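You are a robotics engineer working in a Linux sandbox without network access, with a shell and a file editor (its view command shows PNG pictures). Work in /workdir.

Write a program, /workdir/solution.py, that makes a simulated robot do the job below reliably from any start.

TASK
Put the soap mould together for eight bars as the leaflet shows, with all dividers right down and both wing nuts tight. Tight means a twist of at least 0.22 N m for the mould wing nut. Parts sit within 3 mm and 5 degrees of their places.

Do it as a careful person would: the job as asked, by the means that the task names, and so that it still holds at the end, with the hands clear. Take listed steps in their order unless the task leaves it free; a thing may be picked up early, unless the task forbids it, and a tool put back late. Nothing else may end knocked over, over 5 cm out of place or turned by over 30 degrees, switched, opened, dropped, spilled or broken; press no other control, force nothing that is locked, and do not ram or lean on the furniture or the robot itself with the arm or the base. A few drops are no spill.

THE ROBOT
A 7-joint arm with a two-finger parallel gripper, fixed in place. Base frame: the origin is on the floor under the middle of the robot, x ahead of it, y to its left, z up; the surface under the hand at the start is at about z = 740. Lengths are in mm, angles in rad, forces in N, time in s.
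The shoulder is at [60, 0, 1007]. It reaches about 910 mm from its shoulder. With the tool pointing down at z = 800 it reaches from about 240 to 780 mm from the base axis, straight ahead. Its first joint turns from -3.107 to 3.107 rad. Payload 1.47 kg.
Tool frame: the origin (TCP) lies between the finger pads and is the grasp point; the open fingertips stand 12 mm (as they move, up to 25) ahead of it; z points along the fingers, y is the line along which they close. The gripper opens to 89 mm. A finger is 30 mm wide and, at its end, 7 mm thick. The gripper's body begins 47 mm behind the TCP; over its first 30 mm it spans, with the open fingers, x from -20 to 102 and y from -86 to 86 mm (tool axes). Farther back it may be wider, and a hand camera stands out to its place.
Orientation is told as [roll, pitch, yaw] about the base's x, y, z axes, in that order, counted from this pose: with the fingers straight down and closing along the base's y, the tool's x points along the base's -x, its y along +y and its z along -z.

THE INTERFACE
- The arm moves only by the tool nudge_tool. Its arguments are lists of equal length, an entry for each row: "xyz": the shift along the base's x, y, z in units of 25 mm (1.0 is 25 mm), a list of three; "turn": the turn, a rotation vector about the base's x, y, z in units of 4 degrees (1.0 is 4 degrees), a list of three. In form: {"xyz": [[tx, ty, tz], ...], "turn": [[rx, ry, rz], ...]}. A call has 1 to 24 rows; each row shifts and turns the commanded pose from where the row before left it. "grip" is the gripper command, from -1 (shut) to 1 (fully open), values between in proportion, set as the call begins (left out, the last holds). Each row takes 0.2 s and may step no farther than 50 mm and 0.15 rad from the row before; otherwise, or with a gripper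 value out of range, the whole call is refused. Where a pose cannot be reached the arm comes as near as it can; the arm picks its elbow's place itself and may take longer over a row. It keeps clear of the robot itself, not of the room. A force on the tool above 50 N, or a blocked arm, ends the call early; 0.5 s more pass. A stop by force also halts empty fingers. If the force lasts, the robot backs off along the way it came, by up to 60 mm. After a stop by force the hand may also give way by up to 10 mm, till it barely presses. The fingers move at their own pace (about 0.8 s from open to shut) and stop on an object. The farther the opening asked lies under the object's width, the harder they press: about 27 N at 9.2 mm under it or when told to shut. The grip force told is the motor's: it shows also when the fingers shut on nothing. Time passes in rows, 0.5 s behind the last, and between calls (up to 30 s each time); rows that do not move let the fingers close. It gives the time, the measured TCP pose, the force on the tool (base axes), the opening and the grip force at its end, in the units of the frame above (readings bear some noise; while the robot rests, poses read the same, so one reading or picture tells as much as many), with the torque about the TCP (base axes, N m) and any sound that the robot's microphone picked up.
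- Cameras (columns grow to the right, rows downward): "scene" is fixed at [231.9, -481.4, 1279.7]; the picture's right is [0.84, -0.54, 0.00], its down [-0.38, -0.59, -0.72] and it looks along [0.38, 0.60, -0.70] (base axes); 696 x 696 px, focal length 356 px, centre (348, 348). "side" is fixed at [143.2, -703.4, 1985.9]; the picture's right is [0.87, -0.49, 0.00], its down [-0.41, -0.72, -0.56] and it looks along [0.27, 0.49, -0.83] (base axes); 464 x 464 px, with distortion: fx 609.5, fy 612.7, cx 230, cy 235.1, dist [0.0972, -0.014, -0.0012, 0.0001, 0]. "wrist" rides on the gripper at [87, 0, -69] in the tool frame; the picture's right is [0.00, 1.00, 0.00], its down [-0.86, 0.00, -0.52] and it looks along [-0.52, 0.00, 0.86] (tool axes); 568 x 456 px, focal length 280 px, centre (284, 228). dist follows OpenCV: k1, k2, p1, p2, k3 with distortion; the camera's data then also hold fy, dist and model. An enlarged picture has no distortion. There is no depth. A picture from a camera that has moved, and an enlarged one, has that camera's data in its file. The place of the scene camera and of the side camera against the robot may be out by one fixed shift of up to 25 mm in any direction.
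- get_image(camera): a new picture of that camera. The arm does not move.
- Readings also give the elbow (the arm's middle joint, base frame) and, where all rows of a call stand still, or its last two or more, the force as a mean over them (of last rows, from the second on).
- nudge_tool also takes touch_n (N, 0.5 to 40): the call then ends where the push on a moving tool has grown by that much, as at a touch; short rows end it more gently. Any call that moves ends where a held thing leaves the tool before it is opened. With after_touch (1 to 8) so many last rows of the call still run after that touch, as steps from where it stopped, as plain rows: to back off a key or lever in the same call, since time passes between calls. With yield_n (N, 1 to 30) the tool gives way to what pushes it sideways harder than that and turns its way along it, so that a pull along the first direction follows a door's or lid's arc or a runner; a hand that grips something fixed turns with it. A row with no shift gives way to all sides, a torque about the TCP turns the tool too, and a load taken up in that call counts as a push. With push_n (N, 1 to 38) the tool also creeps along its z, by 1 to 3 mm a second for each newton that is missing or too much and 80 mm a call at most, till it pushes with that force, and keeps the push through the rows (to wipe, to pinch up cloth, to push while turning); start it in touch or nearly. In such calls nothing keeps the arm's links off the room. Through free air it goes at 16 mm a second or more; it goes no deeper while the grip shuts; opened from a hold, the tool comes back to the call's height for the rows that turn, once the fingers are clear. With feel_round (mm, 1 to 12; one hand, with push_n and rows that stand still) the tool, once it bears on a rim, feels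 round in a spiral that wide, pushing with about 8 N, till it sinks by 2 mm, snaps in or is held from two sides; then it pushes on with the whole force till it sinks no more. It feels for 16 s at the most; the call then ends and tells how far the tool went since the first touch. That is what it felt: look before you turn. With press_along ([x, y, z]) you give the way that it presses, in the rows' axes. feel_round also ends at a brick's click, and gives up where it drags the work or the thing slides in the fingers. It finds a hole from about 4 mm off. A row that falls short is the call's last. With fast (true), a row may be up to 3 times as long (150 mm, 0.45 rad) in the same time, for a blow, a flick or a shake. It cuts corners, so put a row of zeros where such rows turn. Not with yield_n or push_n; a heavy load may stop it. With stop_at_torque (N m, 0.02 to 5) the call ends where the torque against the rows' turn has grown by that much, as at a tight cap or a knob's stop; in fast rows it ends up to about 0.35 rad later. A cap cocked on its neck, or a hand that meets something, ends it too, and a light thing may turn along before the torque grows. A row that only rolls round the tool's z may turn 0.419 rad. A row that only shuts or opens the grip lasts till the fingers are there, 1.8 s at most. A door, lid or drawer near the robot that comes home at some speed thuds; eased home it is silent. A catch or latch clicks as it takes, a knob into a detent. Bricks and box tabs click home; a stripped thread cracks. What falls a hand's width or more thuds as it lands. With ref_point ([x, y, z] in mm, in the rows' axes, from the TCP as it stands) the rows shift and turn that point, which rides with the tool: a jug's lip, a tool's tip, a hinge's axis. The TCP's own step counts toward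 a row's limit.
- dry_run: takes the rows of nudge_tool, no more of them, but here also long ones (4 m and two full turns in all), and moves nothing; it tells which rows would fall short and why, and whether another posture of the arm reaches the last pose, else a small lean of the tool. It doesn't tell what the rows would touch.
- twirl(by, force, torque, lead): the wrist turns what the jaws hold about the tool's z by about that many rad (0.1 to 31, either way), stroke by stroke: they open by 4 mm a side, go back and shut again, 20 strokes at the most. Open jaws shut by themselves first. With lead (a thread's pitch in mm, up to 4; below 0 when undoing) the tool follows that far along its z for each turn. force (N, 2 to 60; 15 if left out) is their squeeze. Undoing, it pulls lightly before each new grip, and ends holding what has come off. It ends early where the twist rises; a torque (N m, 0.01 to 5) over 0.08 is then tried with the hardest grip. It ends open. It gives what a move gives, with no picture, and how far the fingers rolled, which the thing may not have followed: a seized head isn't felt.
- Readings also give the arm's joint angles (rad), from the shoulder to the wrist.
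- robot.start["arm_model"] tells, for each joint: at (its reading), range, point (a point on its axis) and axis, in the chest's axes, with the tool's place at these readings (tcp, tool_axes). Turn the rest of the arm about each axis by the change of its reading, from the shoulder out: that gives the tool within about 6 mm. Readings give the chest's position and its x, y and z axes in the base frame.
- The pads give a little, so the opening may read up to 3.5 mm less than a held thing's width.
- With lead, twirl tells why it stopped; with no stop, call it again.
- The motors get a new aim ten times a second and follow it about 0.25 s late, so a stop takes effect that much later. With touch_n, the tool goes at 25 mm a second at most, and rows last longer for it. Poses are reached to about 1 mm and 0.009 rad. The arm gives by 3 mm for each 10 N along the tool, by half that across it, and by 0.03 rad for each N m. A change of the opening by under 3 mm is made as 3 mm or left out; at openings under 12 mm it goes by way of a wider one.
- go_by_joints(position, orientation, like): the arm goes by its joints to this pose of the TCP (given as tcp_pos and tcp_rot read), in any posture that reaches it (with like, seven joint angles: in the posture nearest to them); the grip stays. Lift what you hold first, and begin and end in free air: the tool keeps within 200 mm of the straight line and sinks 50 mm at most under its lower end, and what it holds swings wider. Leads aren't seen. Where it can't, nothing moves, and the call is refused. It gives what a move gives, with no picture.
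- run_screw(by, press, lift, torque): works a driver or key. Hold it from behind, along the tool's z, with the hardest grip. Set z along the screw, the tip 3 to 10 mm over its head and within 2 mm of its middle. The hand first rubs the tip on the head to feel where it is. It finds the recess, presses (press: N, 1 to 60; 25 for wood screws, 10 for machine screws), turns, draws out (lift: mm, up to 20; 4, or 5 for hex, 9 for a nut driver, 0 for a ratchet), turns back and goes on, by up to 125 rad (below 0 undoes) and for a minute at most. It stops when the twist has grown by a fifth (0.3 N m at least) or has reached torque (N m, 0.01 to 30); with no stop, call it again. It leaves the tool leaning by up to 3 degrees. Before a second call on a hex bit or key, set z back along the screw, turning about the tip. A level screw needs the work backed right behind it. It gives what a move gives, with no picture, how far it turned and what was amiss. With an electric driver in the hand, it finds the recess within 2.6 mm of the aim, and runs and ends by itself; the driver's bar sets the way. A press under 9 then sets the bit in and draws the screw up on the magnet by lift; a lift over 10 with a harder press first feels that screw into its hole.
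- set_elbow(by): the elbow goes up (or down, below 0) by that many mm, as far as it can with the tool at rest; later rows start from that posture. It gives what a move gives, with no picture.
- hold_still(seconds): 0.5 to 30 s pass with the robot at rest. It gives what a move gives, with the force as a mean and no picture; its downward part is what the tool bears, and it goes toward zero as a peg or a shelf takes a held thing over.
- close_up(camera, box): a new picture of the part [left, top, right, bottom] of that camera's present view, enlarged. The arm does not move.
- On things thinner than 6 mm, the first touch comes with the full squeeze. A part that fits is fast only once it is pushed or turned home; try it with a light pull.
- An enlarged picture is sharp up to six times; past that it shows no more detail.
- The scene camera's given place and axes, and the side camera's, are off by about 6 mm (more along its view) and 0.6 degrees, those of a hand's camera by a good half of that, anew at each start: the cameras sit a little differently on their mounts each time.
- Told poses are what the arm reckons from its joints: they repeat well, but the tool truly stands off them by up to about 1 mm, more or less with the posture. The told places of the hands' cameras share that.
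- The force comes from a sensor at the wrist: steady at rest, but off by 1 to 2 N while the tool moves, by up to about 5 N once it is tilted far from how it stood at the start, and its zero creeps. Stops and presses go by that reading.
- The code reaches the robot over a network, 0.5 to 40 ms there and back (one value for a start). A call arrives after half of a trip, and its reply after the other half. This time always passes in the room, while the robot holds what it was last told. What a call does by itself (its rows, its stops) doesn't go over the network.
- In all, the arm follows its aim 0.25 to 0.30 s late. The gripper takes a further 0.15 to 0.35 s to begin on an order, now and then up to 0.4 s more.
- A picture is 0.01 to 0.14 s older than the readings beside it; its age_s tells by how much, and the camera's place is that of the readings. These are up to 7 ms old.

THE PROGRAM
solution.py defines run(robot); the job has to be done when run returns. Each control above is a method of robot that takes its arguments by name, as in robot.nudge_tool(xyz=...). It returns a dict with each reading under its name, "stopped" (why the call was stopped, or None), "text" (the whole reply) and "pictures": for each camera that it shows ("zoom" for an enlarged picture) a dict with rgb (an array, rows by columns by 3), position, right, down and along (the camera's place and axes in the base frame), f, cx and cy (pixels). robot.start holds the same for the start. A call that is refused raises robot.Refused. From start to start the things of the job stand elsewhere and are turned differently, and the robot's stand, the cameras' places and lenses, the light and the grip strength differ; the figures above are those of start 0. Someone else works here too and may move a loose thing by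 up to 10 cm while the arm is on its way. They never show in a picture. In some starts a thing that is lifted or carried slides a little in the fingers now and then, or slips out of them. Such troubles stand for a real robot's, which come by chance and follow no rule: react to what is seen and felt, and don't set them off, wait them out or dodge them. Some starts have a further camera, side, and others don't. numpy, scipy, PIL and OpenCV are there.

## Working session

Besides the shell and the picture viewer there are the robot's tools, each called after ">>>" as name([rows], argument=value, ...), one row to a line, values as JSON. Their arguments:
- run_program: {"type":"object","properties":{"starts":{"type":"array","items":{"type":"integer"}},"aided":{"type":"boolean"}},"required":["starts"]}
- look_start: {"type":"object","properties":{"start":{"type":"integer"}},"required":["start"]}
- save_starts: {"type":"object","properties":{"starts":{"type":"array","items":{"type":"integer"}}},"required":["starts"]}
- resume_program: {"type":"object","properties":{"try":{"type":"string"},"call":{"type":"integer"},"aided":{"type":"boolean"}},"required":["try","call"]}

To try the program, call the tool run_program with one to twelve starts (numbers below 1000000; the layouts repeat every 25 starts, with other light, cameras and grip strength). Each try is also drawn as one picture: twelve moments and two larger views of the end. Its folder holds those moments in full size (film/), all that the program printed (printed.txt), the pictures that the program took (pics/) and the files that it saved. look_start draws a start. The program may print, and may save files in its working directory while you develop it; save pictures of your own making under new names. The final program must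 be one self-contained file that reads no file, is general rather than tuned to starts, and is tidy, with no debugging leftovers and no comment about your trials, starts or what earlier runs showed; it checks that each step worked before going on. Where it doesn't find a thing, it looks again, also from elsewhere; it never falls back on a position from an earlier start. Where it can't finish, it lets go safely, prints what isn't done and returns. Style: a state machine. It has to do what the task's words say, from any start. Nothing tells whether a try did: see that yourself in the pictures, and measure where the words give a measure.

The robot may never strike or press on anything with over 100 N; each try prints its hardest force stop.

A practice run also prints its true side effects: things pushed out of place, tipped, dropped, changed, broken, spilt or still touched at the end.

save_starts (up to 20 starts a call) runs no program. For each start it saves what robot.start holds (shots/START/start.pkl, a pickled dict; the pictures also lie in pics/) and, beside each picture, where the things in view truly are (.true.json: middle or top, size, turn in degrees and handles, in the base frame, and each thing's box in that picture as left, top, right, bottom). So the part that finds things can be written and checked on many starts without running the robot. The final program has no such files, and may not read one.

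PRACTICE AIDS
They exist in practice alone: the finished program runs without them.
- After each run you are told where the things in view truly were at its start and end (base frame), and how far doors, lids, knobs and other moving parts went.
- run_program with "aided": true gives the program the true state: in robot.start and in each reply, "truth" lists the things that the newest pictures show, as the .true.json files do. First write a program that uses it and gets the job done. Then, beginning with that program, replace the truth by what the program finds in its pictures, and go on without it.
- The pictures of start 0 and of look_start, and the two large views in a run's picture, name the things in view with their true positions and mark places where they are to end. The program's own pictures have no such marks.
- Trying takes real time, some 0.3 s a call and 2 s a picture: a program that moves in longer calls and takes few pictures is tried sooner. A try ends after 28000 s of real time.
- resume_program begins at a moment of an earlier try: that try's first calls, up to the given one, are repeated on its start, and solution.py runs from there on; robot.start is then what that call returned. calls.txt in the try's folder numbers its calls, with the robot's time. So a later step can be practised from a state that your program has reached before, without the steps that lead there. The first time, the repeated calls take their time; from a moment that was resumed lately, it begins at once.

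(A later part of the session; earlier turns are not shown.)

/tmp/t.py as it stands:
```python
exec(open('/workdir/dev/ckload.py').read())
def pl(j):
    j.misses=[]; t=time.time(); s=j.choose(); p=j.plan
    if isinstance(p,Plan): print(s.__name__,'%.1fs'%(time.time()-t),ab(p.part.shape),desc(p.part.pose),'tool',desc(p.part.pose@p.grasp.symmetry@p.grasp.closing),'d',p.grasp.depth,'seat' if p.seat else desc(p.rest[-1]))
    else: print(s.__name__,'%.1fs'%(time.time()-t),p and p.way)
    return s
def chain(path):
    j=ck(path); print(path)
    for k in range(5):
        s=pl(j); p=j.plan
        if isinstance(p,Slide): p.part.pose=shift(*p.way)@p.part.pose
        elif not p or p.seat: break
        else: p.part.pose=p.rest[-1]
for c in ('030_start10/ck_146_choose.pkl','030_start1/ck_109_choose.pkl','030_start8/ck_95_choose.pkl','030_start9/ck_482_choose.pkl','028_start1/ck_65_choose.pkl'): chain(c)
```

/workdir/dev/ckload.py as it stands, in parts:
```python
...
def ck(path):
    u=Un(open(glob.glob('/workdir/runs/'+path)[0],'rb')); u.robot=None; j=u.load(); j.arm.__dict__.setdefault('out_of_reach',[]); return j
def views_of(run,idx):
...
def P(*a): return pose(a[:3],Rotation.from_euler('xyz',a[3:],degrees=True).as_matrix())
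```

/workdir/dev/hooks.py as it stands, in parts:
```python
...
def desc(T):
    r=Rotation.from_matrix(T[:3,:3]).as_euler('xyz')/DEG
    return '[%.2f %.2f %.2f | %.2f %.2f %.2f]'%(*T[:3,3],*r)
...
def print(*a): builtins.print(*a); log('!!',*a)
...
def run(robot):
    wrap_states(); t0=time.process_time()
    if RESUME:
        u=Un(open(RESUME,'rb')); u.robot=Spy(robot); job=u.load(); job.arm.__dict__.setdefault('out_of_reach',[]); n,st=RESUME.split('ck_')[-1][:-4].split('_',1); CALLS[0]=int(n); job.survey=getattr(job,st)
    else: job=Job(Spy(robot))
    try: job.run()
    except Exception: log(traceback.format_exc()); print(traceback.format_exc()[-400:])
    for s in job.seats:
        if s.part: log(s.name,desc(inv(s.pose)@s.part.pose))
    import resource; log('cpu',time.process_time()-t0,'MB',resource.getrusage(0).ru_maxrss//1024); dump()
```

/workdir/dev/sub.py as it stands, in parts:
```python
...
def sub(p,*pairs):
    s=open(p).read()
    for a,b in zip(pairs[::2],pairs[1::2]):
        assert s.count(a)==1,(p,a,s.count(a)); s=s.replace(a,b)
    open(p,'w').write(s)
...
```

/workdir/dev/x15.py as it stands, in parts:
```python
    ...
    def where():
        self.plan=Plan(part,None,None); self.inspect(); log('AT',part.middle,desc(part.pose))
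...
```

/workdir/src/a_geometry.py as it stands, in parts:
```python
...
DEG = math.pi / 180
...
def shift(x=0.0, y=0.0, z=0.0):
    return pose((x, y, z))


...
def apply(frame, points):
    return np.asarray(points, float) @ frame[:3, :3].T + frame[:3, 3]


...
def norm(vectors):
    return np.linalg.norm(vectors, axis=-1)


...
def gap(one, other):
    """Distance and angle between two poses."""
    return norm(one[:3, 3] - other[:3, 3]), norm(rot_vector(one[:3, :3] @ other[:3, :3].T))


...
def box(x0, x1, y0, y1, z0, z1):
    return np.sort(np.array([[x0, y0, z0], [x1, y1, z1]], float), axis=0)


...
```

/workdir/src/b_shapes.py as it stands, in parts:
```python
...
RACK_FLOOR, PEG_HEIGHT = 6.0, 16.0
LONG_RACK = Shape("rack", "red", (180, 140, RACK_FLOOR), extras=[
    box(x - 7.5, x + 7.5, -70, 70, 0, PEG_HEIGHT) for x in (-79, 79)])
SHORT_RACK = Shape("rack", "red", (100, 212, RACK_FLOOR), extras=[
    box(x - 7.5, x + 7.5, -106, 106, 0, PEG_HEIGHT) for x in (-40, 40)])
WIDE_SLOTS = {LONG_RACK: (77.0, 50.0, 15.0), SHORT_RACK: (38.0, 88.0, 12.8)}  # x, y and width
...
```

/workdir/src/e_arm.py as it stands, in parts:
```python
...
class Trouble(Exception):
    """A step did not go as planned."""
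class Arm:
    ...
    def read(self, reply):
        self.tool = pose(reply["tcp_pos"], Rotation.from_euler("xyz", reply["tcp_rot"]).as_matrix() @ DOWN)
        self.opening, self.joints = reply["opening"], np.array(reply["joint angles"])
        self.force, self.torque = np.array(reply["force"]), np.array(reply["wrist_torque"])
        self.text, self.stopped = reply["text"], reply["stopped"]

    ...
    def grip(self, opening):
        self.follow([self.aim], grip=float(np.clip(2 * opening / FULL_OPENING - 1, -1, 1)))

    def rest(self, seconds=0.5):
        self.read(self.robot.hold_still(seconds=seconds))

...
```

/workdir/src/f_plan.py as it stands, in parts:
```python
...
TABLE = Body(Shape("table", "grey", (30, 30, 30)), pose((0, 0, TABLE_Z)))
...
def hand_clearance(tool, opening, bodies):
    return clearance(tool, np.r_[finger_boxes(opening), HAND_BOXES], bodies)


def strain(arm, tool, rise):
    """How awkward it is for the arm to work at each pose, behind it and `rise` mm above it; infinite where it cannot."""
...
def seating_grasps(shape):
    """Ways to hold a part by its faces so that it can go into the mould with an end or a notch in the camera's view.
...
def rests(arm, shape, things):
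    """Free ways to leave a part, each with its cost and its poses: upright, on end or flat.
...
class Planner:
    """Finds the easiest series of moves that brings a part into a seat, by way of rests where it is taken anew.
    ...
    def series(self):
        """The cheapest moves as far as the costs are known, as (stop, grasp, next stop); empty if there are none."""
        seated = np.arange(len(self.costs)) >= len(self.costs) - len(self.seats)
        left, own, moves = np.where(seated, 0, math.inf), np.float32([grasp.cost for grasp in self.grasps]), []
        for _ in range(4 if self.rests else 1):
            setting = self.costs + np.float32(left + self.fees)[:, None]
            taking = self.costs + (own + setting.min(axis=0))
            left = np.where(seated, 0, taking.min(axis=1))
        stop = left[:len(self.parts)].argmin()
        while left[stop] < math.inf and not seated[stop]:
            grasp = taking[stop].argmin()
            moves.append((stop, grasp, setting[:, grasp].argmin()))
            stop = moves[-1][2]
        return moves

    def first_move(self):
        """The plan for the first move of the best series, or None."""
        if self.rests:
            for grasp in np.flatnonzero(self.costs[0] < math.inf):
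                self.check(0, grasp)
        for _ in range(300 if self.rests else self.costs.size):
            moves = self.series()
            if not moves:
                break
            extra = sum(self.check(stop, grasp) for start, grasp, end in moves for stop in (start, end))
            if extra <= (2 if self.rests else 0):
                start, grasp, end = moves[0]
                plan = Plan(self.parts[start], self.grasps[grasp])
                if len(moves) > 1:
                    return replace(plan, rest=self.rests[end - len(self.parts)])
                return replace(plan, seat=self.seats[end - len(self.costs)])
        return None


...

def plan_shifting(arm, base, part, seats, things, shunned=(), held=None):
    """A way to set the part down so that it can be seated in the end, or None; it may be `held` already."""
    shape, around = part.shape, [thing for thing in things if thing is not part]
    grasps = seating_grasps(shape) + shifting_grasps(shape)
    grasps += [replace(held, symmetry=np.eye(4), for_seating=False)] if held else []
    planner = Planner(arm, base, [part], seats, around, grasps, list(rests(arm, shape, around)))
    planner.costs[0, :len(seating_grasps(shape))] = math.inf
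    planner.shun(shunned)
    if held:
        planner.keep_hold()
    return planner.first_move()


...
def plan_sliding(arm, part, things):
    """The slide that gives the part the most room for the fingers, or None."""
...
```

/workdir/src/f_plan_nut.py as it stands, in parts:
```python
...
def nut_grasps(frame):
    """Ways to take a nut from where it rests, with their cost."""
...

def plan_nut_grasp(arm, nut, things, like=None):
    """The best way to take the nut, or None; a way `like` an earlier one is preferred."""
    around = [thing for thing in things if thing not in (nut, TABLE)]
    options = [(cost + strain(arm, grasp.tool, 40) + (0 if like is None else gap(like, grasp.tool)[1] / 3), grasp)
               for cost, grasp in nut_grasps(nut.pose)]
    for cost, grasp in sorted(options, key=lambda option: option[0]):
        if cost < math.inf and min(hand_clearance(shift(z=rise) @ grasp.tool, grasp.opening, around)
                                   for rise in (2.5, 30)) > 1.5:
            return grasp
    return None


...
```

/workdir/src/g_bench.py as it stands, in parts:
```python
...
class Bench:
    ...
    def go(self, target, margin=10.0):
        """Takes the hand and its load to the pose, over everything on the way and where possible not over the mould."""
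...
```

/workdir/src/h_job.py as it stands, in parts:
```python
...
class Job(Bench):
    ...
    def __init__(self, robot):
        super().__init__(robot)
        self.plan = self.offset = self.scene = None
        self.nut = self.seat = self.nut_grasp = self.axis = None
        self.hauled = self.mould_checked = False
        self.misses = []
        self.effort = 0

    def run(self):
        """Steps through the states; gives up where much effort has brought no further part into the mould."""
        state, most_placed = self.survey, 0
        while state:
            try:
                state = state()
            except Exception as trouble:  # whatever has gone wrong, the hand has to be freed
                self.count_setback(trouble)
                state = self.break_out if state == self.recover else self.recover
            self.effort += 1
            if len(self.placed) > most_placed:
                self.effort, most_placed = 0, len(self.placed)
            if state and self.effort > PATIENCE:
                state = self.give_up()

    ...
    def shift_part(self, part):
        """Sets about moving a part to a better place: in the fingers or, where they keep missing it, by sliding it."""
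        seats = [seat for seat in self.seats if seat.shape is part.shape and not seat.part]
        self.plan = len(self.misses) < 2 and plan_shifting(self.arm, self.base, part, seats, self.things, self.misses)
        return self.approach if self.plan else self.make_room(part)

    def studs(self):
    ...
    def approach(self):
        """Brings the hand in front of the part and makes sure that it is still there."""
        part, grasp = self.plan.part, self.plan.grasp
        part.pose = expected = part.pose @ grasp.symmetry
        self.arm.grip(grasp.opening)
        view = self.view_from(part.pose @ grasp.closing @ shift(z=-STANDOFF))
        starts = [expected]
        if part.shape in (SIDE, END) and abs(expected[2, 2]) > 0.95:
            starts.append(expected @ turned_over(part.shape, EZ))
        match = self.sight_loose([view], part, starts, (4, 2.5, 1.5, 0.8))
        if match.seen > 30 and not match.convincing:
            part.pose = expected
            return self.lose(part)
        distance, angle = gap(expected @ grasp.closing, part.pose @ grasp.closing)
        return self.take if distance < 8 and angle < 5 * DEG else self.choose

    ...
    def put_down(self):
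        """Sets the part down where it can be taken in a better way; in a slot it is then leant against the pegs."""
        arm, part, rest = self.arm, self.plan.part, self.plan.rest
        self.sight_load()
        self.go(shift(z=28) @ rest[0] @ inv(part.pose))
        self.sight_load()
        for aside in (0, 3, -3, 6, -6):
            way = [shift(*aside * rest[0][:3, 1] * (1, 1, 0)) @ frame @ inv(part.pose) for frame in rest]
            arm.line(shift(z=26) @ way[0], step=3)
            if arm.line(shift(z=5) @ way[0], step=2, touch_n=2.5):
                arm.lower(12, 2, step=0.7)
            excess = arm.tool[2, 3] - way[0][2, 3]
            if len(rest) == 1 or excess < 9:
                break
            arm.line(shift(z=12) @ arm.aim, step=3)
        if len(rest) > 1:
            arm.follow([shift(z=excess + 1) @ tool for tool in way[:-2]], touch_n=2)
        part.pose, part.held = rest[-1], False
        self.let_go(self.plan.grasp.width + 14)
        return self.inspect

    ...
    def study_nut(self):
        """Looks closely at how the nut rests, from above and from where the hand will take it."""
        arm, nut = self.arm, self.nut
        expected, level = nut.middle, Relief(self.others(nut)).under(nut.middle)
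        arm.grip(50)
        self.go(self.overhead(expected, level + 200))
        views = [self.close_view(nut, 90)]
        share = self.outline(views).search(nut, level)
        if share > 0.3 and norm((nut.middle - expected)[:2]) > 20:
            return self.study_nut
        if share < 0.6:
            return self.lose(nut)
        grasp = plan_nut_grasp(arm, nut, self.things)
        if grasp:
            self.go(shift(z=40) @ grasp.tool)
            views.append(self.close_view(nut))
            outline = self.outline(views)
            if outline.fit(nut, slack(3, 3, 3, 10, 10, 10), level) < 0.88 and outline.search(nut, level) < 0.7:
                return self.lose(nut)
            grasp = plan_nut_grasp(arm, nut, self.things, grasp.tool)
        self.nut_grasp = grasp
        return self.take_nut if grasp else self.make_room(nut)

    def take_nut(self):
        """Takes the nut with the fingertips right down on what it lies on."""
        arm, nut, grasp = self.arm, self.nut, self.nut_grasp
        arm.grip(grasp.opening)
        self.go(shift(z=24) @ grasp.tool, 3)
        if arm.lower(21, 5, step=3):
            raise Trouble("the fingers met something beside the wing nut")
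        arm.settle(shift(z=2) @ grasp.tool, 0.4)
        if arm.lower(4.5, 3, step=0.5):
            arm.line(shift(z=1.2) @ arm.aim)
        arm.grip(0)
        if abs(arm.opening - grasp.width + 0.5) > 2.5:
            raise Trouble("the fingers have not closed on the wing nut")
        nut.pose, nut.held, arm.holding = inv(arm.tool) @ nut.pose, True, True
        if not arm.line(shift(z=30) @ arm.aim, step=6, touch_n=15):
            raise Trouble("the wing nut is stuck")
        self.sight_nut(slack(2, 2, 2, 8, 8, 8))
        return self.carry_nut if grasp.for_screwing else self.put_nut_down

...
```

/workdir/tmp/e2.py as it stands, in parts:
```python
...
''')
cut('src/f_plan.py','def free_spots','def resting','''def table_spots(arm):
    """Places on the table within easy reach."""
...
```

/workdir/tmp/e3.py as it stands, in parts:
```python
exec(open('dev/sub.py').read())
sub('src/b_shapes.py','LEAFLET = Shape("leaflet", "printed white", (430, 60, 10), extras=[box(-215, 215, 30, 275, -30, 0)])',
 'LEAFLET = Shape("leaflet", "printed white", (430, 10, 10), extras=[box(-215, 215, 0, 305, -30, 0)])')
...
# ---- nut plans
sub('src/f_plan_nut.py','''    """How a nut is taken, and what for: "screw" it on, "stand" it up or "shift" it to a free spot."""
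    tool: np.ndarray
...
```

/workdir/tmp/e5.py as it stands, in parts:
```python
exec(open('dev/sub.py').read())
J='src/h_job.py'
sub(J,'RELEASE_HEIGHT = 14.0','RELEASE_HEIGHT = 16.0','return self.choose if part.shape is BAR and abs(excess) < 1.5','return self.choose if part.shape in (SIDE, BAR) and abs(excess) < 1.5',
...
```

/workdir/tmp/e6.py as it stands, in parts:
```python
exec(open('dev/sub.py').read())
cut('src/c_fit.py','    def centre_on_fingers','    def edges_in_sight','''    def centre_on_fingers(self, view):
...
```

View /workdir/tmp/a.png

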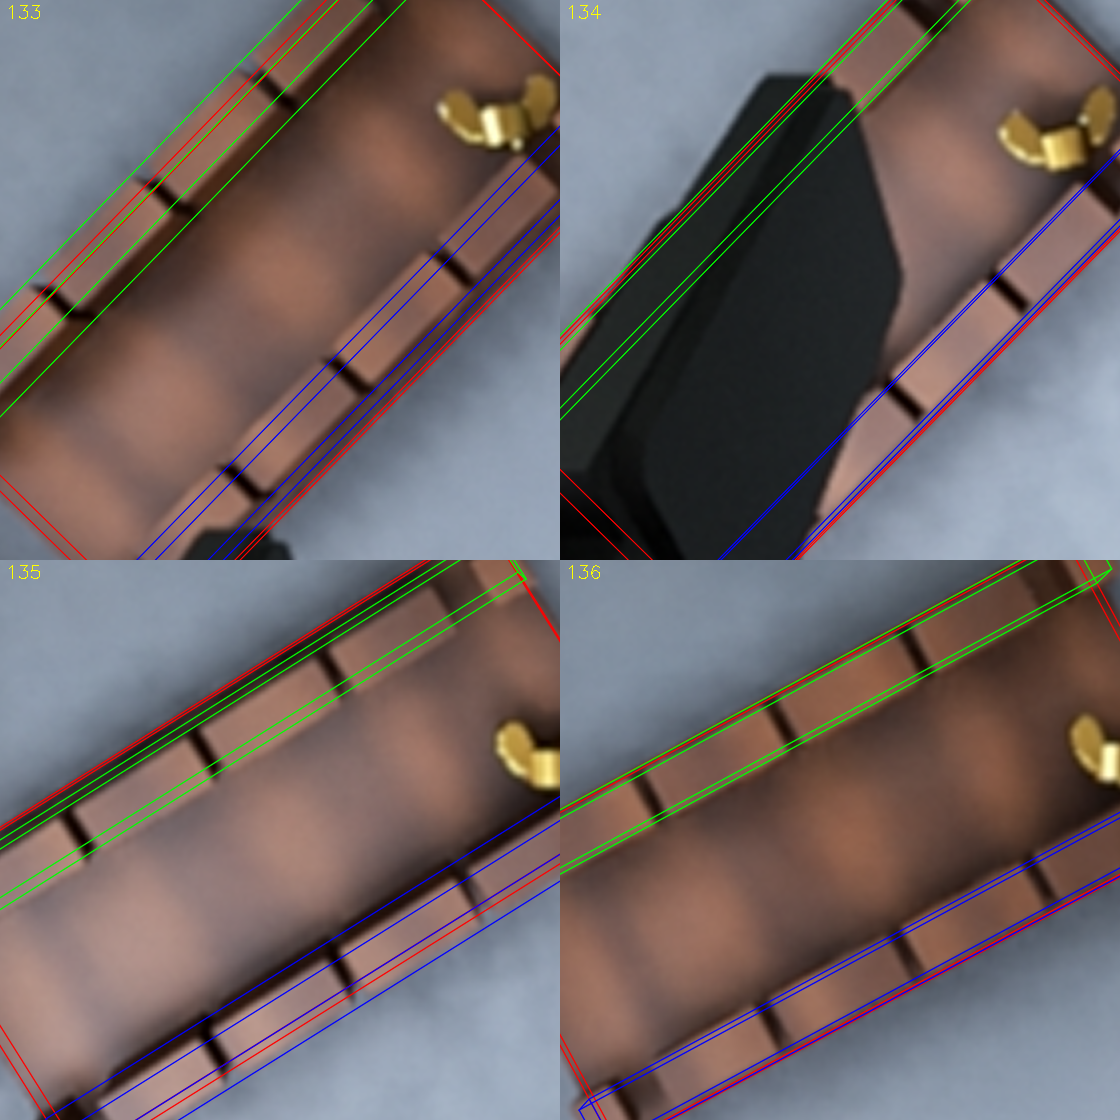

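```bash
cd /workdir; python3 - <<'E'
exec(open('dev/sub.py').read())
sub('src/b_shapes.py','''box(x - 7.5, x + 7.5, -70, 70, 0, PEG_HEIGHT) for x in (-79, 79)])''','''box(x - 9, x + 9, -72, 72, 0, PEG_HEIGHT) for x in (-77.5, 77.5)])''',
'''box(x - 7.5, x + 7.5, -106, 106, 0, PEG_HEIGHT) for x in (-40, 40)])''','''box(x - 9, x + 9, -109, 109, 0, PEG_HEIGHT) for x in (-38.5, 38.5)])''')
sub('src/f_plan.py','''            left = np.where(seated, 0, taking.min(axis=1))
        stop = left[:len(self.parts)].argmin()
        while left[stop] < math.inf and not seated[stop]:
            grasp = taking[stop].argmin()
            moves.append((stop, grasp, setting[:, grasp].argmin()))
            stop = moves[-1][2]
        return moves
''','''            left = np.where(seated, 0, taking.min(axis=1))
        first = setting[:-len(self.seats)] if self.rests else setting
        taking[:len(self.parts)] = self.costs[:len(self.parts)] + own + first.min(axis=0)
        stop = taking[:len(self.parts)].min(axis=1).argmin()
        while not seated[stop] and taking[stop].min() < math.inf:
            grasp = taking[stop].argmin()
            moves.append((stop, grasp, (setting if moves else first)[:, grasp].argmin()))
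            stop = moves[-1][2]
        return moves
''',
'''                    return replace(plan, rest=self.rests[end - len(self.parts)])
''','''                    return replace(plan, rest=[frame @ plan.grasp.symmetry for frame in self.rests[end - len(self.parts)]])
''',
'''def plan_shifting(arm, base, part, seats, things, shunned=(), held=None):
    """A way to set the part down so that it can be seated in the end, or None; it may be `held` already."""
''','''def plan_shifting(arm, base, part, seats, things, shunned=(), held=None):
    """A way to set the part down so that it can be seated in the end, or None; it may be `held` already.

    Each time that it has been left at a rest before makes that rest dearer.
    """
''',
'''    planner = Planner(arm, base, [part], seats, around, grasps, list(rests(arm, shape, around)))
    planner.costs[0, :len(seating_grasps(shape))] = math.inf
''','''    stops = [(cost + 4 * sum(norm(apply(frames[-1], shape.middle) - place) < 10 for place in used), frames)
             for cost, frames in rests(arm, shape, around)]
    planner = Planner(arm, base, [part], seats, around, grasps, stops)
''',
'''def plan_shifting(arm, base, part, seats, things, shunned=(), held=None):''','''def plan_shifting(arm, base, part, seats, things, shunned=(), used=(), held=None):''',
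'''    Each time that it has been left at a rest before makes that rest dearer.''','''    A rest is dearer for each time that it has been `used` for this step.''')
sub('src/h_job.py','''        self.misses = []
        self.effort = 0
''','''        self.misses, self.rests_used = [], []
        self.effort = 0
''',
'''                self.effort, most_placed = 0, len(self.placed)
''','''                self.effort, self.rests_used, most_placed = 0, [], len(self.placed)
''',
'''        self.plan = len(self.misses) < 2 and plan_shifting(self.arm, self.base, part, seats, self.things, self.misses)
''','''        self.plan = len(self.misses) < 2 and plan_shifting(self.arm, self.base, part, seats, self.things,
                                                           self.misses, self.rests_used)
''',
'''        part.pose, part.held = rest[-1], False
''','''        part.pose, part.held = rest[-1], False
        self.rests_used.append(part.middle)
''',
'''        grasp = plan_nut_grasp(arm, nut, self.things)
''','''        grasp = len(self.misses) < 3 and plan_nut_grasp(arm, nut, self.things, self.misses)
''',
'''plan_nut_grasp(arm, nut, self.things, grasp.tool)''','''plan_nut_grasp(arm, nut, self.things, self.misses, grasp.tool)''',
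'''        arm.grip(grasp.opening)
        self.go(shift(z=24) @ grasp.tool, 3)
''','''        self.misses.append(grasp.tool)
        arm.grip(grasp.opening)
        self.go(shift(z=24) @ grasp.tool, 3)
''',
'''            raise Trouble("the wing nut is stuck")
''','''            raise Trouble("the wing nut is stuck")
        self.misses.clear()
''')
sub('src/f_plan_nut.py','''def plan_nut_grasp(arm, nut, things, like=None):
    """The best way to take the nut, or None; a way `like` an earlier one is preferred."""
    around = [thing for thing in things if thing not in (nut, TABLE)]
    options = [(cost + strain(arm, grasp.tool, 40) + (0 if like is None else gap(like, grasp.tool)[1] / 3), grasp)
               for cost, grasp in nut_grasps(nut.pose)]
    for cost, grasp in sorted(options, key=lambda option: option[0]):
        if cost < math.inf and min(hand_clearance(shift(z=rise) @ grasp.tool, grasp.opening, around)
                                   for rise in (2.5, 30)) > 1.5:
            return grasp
''','''def plan_nut_grasp(arm, nut, things, shunned, like=None):
    """The best way to take the nut, or None; a way `like` an earlier one is preferred. Each miss asks for more room."""
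    around, options = [thing for thing in things if thing not in (nut, TABLE)], []
    for cost, grasp in nut_grasps(nut.pose):
        cost += 6 * sum(distance < 6 and angle < 8 * DEG for distance, angle in (gap(grasp.tool, tool) for tool in shunned))
        options.append((cost + strain(arm, grasp.tool, 40) + (0 if like is None else gap(like, grasp.tool)[1] / 3), grasp))
    for cost, grasp in sorted(options, key=lambda option: option[0]):
        if cost < math.inf and min(hand_clearance(shift(z=rise) @ grasp.tool, grasp.opening, around)
                                   for rise in (2.5, 30)) > 1.5 + 2 * len(shunned):
            return grasp
''')
E
sed -i "s/job.arm.__dict__.setdefault('out_of_reach',\[\]);/job.arm.__dict__.setdefault('out_of_reach',[]); job.__dict__.setdefault('rests_used',[]);/" dev/hooks.py
sed -i "s/j.arm.__dict__.setdefault('out_of_reach',\[\]);/j.arm.__dict__.setdefault('out_of_reach',[]); j.__dict__.setdefault('rests_used',[]);/" dev/ckload.py
sed -i '$d' /tmp/t.py; cat > /tmp/v.py <<'E'
exec(open('/tmp/t.py').read())
for c in ('034_start55/ck_677_choose.pkl','034_start55/ck_447_choose.pkl','030_start10/ck_146_choose.pkl','030_start1/ck_109_choose.pkl','030_start8/ck_95_choose.pkl','030_start9/ck_482_choose.pkl','028_start1/ck_65_choose.pkl'): chain(c)
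j=ck('034_start61/ck_966_study_nut.pkl')
j.nut.pose=P(509.64,-356.89,756.47,101.15,-22.25,56.01); m=[]
for k in range(3):
    g=plan_nut_grasp(j.arm,j.nut,j.things,m)
    if not g: break
    print(desc(g.tool),g.width,g.play); m.append(g.tool)
s=plan_sliding(j.arm,j.nut,j.things); print(s.way,desc(s.tool))
E
python3 /tmp/v.py
```

```text
034_start55/ck_677_choose.pkl
approach 2.2s LD [432.39 229.74 833.73 | -90.11 -56.52 -179.85] tool [436.27 228.77 827.87 | -128.64 45.06 -48.46] d 28 [509.11 331.62 787.54 | 36.18 0.00 89.95]
approach 0.0s LD [509.11 331.62 787.54 | 36.18 0.00 89.95] tool [507.02 311.62 784.70 | 143.82 -0.00 -90.05] d 28 seat
034_start55/ck_447_choose.pkl
approach 1.2s LD [583.21 226.46 742.00 | 90.00 -0.00 -148.25] tool [565.56 186.13 766.70 | 180.00 -12.00 31.75] d 2.8000000000000105 [541.62 383.59 831.94 | 90.00 -53.82 -0.05]
approach 2.6s LD [541.62 383.59 831.94 | 90.00 -53.82 -0.05] tool [537.47 382.62 826.27 | 125.93 43.20 -133.41] d 28 [509.11 331.62 787.54 | 36.18 0.00 89.95]
approach 0.0s LD [509.11 331.62 787.54 | 36.18 0.00 89.95] tool [507.02 311.62 784.70 | 143.82 -0.00 -90.05] d 28 seat
030_start10/ck_146_choose.pkl
approach 1.7s LS [347.42 -373.25 746.93 | -90.07 -0.02 130.96] tool [375.26 -362.64 767.68 | -179.92 28.02 -49.01] d 12.800000000000013 [377.87 -286.29 874.00 | 42.00 90.00 0.00]
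approach 2.2s LS [377.87 -286.29 874.00 | 42.00 90.00 0.00] tool [378.66 -287.00 890.03 | 180.00 50.00 -42.00] d 28 [361.76 447.78 796.00 | 0.00 0.00 101.00]
approach 0.0s LS [361.76 447.78 796.00 | 0.00 0.00 101.00] tool [361.76 447.78 792.94 | 180.00 0.00 101.00] d 28 seat
030_start1/ck_109_choose.pkl
approach 2.2s LS [593.66 230.81 770.94 | 89.78 -1.06 88.26] tool [564.09 181.03 782.42 | 179.75 -29.06 88.38] d 21.000000000000014 [364.52 130.10 874.00 | 62.00 90.00 0.00]
approach 0.0s LS [364.52 130.10 874.00 | 62.00 90.00 0.00] tool [365.16 128.90 887.22 | 180.00 58.00 -62.00] d 28 seat
030_start8/ck_95_choose.pkl
approach 1.5s LS [318.91 243.36 768.26 | 90.11 -0.25 -137.34] tool [345.45 229.80 789.00 | 179.87 28.25 42.60] d 12.800000000000013 [334.38 442.24 874.00 | 169.00 90.00 0.00]
approach 0.1s LS [334.38 442.24 874.00 | 169.00 90.00 0.00] tool [333.04 441.98 887.22 | -180.00 58.00 -169.00] d 28 seat
030_start9/ck_482_choose.pkl
approach 2.0s LD [543.18 333.51 762.55 | 90.68 7.94 102.82] tool [531.38 273.31 782.28 | 179.29 -19.94 -77.03] d 16 [540.52 434.41 831.94 | 90.00 -53.82 0.08]
approach 2.6s LD [540.52 434.41 831.94 | 90.00 -53.82 0.08] tool [550.74 432.14 845.91 | -134.04 -34.80 59.52] d 26 [460.80 382.30 787.54 | -36.18 0.00 90.08]
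approach 0.0s LD [460.80 382.30 787.54 | -36.18 0.00 90.08] tool [462.85 402.30 784.70 | 143.82 0.00 90.08] d 28 seat
028_start1/ck_65_choose.pkl
approach 0.1s LS [729.40 339.29 795.62 | -0.09 -0.07 -100.44] tool [723.63 307.94 795.90 | 179.90 15.93 -100.47] d 28 seat
[ 26.79 -64.67   0.  ] [517.59 -361.43 788.25 | 180.00 0.00 -38.31]
```

```bash
cd /workdir; W=125 ./lg runs/034_start50 | grep -B42 "a cross divider is not right down" | grep -v " s by"; echo ......; W=125 ./lg runs/034_start50 | grep -B75 "does not find its stud" | grep -v " s by" | head -40
```

```text
 #574 n1 p 523.0 43.4 864.3 F 0.5 -0.9 -0.1 M 0.08 0.07 0.09 o4.0 e 0.3 0.5 0.2
 #575 n10 touch=2.5 stop_=0.14 p 523.1 44.6 863.9 F 0.5 -0.5 -0.2 M 0.08 0.07 0.09 o4.0 TORQ10: e 0.0 0.0 0.0
 #576 n2 p 523.0 42.6 864.7 F 0.6 -0.4 -0.6 M 0.05 0.08 0.09 o4.0 e 0.3 -0.3 0.6
 #577 n1 p 522.0 43.6 864.6 F 0.6 -0.7 -0.4 M 0.08 0.09 0.10 o4.0 e 0.5 0.5 0.5
 #578 n10 touch=2.5 stop_=0.14 p 522.4 44.9 864.1 F 0.6 -0.7 0.0 M 0.11 0.07 0.09 o4.0 TORQ10: e 0.0 0.0 0.0
 #579 n3 p 522.2 43.4 865.1 F 0.9 -0.2 -0.1 M 0.02 0.10 0.10 o4.0 e 0.7 0.3 1.0
 #580 n2 p 524.2 42.8 864.4 F 0.5 -0.6 -0.2 M 0.05 0.06 0.09 o4.0 e 0.2 0.2 0.3
 #581 n10 touch=2.5 stop_=0.14 p 524.3 45.2 863.8 F 0.7 -1.0 -0.1 M 0.15 0.09 0.10 o4.0 TORQ10: e 0.0 0.0 0.0
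 #582 n3 p 524.4 42.1 864.0 F 0.7 -0.8 -0.5 M 0.09 0.10 0.10 o4.0 e 0.4 -0.5 -0.1
 #583 n1 p 522.6 42.5 864.0 F 0.5 -0.5 -0.5 M 0.06 0.07 0.09 o4.0 e 0.3 -0.4 -0.1
 #584 n10 touch=2.5 stop_=0.14 p 522.8 43.1 863.5 F 0.6 -0.7 0.4 M 0.16 0.10 0.12 o4.0 TOUCH9: e 0.1 -0.1 -0.3
 #585 n1 p 522.7 43.4 863.7 F 0.8 -0.9 -0.6 M 0.09 0.10 0.12 o4.0 e 0.4 0.5 -0.4
 #586 n1 p 523.8 43.1 863.7 F 0.5 -0.7 -0.1 M 0.05 0.07 0.08 o4.0 e 0.7 0.3 -0.4
 #587 n10 touch=2.5 stop_=0.14 p 523.0 45.1 863.0 F 0.4 -0.4 0.2 M 0.07 0.05 0.09 o4.0 TORQ10: e 0.0 0.0 0.0
 #588 n3 p 523.4 43.0 864.2 F 0.8 -0.7 -0.2 M 0.05 0.10 0.11 o4.0 e 0.3 0.2 0.1
 #589 n2 p 520.9 43.8 864.0 F 0.6 -0.7 -0.2 M 0.06 0.08 0.09 o4.0 e 0.0 0.6 -0.1
 #590 n10 touch=2.5 stop_=0.14 p 521.4 45.2 863.7 F 0.7 -0.6 1.3 M 0.20 0.01 0.04 o4.0 e 0.1 -0.2 0.9
 #591 n7 touch=3 p 522.3 49.0 863.7 F 0.7 -0.9 1.3 M 0.22 0.02 0.06 o4.0 e 0.3 -0.1 0.9
 best v[86] LS 90/95 e15 [517.09 13.12 810.79 | -0.38 0.09 -10.64] d[0.06 0.23 -0.2 0 0 -0.03]
 best v[86] LS 189/192 e33 [542.48 147.89 811.08 | 0.42 -0.12 169.50] d[-0.14 -3.56 0.1 0.01 -0.01 -0.09]
 #593 n1 p 522.8 48.7 863.6 F 0.8 -1.1 2.2 M 0.31 0.02 0.06 o4.0 e 0.3 -0.3 0.8
 #594 n10 touch=2.5 stop_=0.14 p 522.6 47.1 859.5 F 0.4 -0.6 1.8 M 0.20 0.04 0.10 o4.0 e 0.5 0.3 0.9
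 #595 n4 touch=3 p 522.3 44.1 859.2 F 0.1 -0.9 2.0 M 0.26 0.06 0.14 o4.0 e 0.5 -0.8 0.6
 best v[87] LS 104/110 e19 [517.05 12.83 810.87 | -0.38 0.10 -10.55] d[0.07 -0.07 -0.13 0 0.01 0.06]
 best v[87] LS 184/186 e28 [541.67 145.19 810.91 | 0.42 -0.12 169.56] d[0.17 -0.76 -0.09 0 -0.01 -0.02]
== sink #596
 #597 n1 touch=6 p 522.4 44.2 859.2 F 0.2 -0.9 1.9 M 0.26 0.05 0.12 o4.0 e 0.3 -0.6 0.6
 #598 n18 touch=5 p 522.9 44.8 826.2 F 0.4 -1.1 2.9 M 0.33 0.03 0.11 o4.0 e 0.8 0.0 1.6
 #599 n1 p 522.8 44.8 826.4 F 0.6 -1.1 1.5 M 0.24 0.04 0.09 o4.0 e 0.7 0.0 0.2
 #600 n1 grip=-0.59 p 522.8 44.8 826.4 F 0.5 -0.7 -0.1 M 0.08 0.07 0.09 o18.0 e 0.7 0.0 0.2
 #601 n6 p 517.5 15.0 872.8 F 0.8 -0.9 -0.1 M 0.11 0.09 0.10 o18.0 e 0.7 -0.5 0.3
== press_home #601
 #602 n1 p 517.6 15.9 898.1 F 0.8 -0.9 0.1 M 0.10 0.10 0.11 o18.0 e 0.8 0.4 0.6
 #603 n1 grip=-1.0 p 516.9 16.1 897.0 F 0.4 -0.5 0.0 M 0.04 0.06 0.08 o0.0 e 0.1 0.6 -0.5
 #604 n5 touch=4 p 522.4 40.6 890.9 F 0.3 -0.9 0.1 M 0.15 0.04 0.02 o0.0 e 0.2 -0.2 -0.2
 #605 n21 touch=6 p 522.6 40.2 853.1 F -0.2 -1.6 2.2 M 0.11 -0.01 0.01 o0.0 TOUCH16: e 0.4 -0.6 0.0
 #606 n16 touch=6 p 522.9 39.8 852.9 F -0.1 -2.0 2.2 M 0.17 0.01 0.02 o0.0 TOUCH4: e 0.7 -1.0 0.0
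 #607 n4 p 521.8 40.5 889.9 F -0.7 -1.2 0.3 M 0.18 -0.10 0.01 o0.0 e -0.4 -0.3 -1.2
 #608 n10 touch=4 p 537.0 117.4 890.6 F 0.2 -0.9 0.3 M 0.13 0.03 0.02 o0.0 e 0.5 0.5 -0.5
 #609 n21 touch=6 p 537.3 117.4 883.6 F -0.4 -1.4 1.8 M 0.19 -0.03 0.02 o0.0 TOUCH5: e 0.8 0.5 0.0
 #610 n24 touch=6 p 537.7 117.4 883.6 F 0.2 -1.1 1.4 M 0.14 0.03 0.01 o0.0 TOUCH4: e 1.2 0.5 0.0
 #611 n1 p 537.0 116.6 890.4 F -0.2 -0.8 0.2 M 0.13 -0.03 0.02 o0.0 e 0.5 -0.3 -0.7
!! Setback: a cross divider is not right down
......
 best v[113, 114] CB 56/63 e56 [355.58 -146.21 825.56 | 169.30 -89.49 72.95] d[-0.44 -0.06 -0.27 0.25 -0.5 -0.1]
== choose #768
== approach #768 CB c6.7 seat
 #769 n1 grip=-0.14 p 365.8 -85.7 999.4 F 0.0 -0.5 0.2 M 0.08 0.04 0.01 o38.8 e 0.7 0.1 -0.6
 #770 n16 p 383.8 -93.0 906.4 F -0.5 -0.3 0.8 M 0.11 -0.12 0.02 o38.8 e 0.1 -0.5 -0.0
 #771 n2 p 384.2 -92.4 876.4 F -0.6 -0.2 0.8 M 0.08 -0.14 0.03 o38.8 e 0.5 0.1 -0.0
 best v[115] CB 0/0 e0 [355.58 -146.21 825.56 | -169.30 89.49 -107.05] d[0. 0 0. 0 0. 0.]
== take #772
 #773 n2 p 376.4 -105.1 863.9 F -0.3 -0.4 0.4 M 0.08 -0.09 -0.01 o38.8 e -0.5 0.4 -0.4
 #774 n9 touch=5 p 363.3 -129.9 841.6 F -0.5 -0.4 0.3 M 0.07 -0.10 0.01 o38.8 e -0.7 0.2 0.2
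 #775 n1 grip=-1.0 p 364.3 -130.6 841.7 F -0.6 -0.4 0.2 M 0.02 -0.10 0.02 o24.0 e 0.3 -0.5 0.3
 #776 n5 touch=15 p 363.5 -130.0 866.4 F -0.6 -0.7 -0.8 M 0.16 -0.13 -0.02 o24.0 e -0.5 0.1 -0.0
== carry #776
 #777 n24 p 659.4 24.4 954.1 F 1.0 -0.5 -1.6 M 0.02 0.13 0.11 o24.0 
 #778 n2 p 646.0 42.0 953.7 F 0.8 -0.3 -1.5 M -0.03 0.12 0.11 o24.0 e -0.0 0.5 -0.2
 #779 n4 p 646.5 42.3 893.6 F 0.8 -0.6 -1.3 M -0.01 0.11 0.11 o24.0 e 0.5 0.8 0.2
 #780 n1 p 645.9 41.4 893.1 F 1.0 -0.4 -1.0 M -0.05 0.14 0.13 o24.0 e -0.1 -0.1 -0.3
 fit v[116] CB* 63/90 e0 d[0.23 0.03 -0.67 0 0.81 -0.06]
 fit v[117] B 0/1 e0 d[0.07 -0.68 0.03 0.06 0.03 -0.06]
 fit v[117] B 0/1 e0 d[0.01 0 0.04 0.02 0 0.04]; LS 40/43 e3 d[0.23 0.03 -0.01 -0.01 0 -0.05]; LS 123/137 e11 d[0.48 0 0.04 0
== thread_bar #782
 #783 n7 touch=3 p 645.7 40.3 865.7 F 1.0 -0.2 -1.3 M -0.06 0.14 0.12 o24.0 e -0.3 -0.2 -0.2
 fit v[118] B 26/26 e24 d[-0.34 -0.32 0.11 -0.02 0.03 0.13]
 fit v[118] B 24/25 e23 d[0.08 -0.24 0.05 0.01 0 0.02]; LS 26/28 e2 d[0.05 0.2 -0.01 0 0 -0.02]; LS 107/120 e12 d[0.06 -0.16 
 #785 n1 p 645.4 39.5 864.1 F 0.9 -0.4 -1.1 M -0.05 0.13 0.12 o24.0 e -0.4 -0.8 0.1
 #786 n7 touch=3 p 645.5 39.7 862.9 F 1.1 -0.1 0.7 M -0.06 0.12 0.11 o24.0 TOUCH5: e -0.3 -0.6 0.0
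 #787 n1 p 645.3 39.8 863.1 F 1.0 -0.2 -1.3 M -0.06 0.13 0.12 o24.0 e -0.5 -0.5 -0.9
 #788 n1 p 645.9 41.1 864.1 F 1.0 -0.6 -1.5 M 0.01 0.12 0.13 o24.0 e -0.1 -0.3 0.1
 #789 n7 touch=3 p 646.0 41.3 862.7 F 1.0 -0.4 0.1 M 0.03 0.11 0.11 o24.0 TOUCH5: e 0.0 -0.1 0.0
 #790 n1 p 645.8 41.4 863.0 F 0.8 -0.2 -1.4 M -0.05 0.11 0.10 o24.0 e -0.2 0.0 -1.0
 #791 n1 p 645.3 40.7 863.9 F 1.1 -0.3 -1.3 M -0.04 0.14 0.13 o24.0 e 0.3 -0.3 -0.1
 #792 n7 touch=3 p 645.5 40.7 862.7 F 1.2 -0.2 0.2 M 0.00 0.12 0.12 o24.0 TOUCH5: e 0.3 -0.3 -0.0
DROP CB at [648.45 56.74 844.52 | 0.00 0.04 79.29] in base [121.76 0.4 74.77]
 #793 n5 grip=-0.26 p 645.6 40.6 863.8 F 1.0 -0.2 0.0 M 0.01 0.12 0.11 o33.2 e 0.6 -0.4 -0.2
 #794 n1 grip=-1.0 p 645.7 40.6 863.8 F 0.9 -0.5 0.2 M -0.01 0.10 0.11 o24.0 e 0.7 -0.4 -0.2
DROP did not fall
 #795 n1 p 645.0 40.5 864.0 F 1.5 0.6 -0.1 M 0.01 0.14 0.10 o24.0 e 0.2 0.6 0.0
 #796 n7 touch=3 p 645.0 40.3 864.1 F 1.3 0.2 0.6 M 0.09 0.06 0.09 o24.0 TOUCH4: e -0.1 0.4 0.0
 #797 n1 p 644.4 39.8 864.0 F 1.8 1.0 0.7 M -0.02 0.12 0.12 o24.0 e -0.4 -0.1 0.0
 #798 n1 p 644.8 39.4 864.1 F 0.5 0.9 0.5 M 0.05 0.10 0.14 o24.0 e -0.8 0.2 0.1
```

```bash
cd /workdir; ./mk dev/x16.py
```

```text
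(no output)
```

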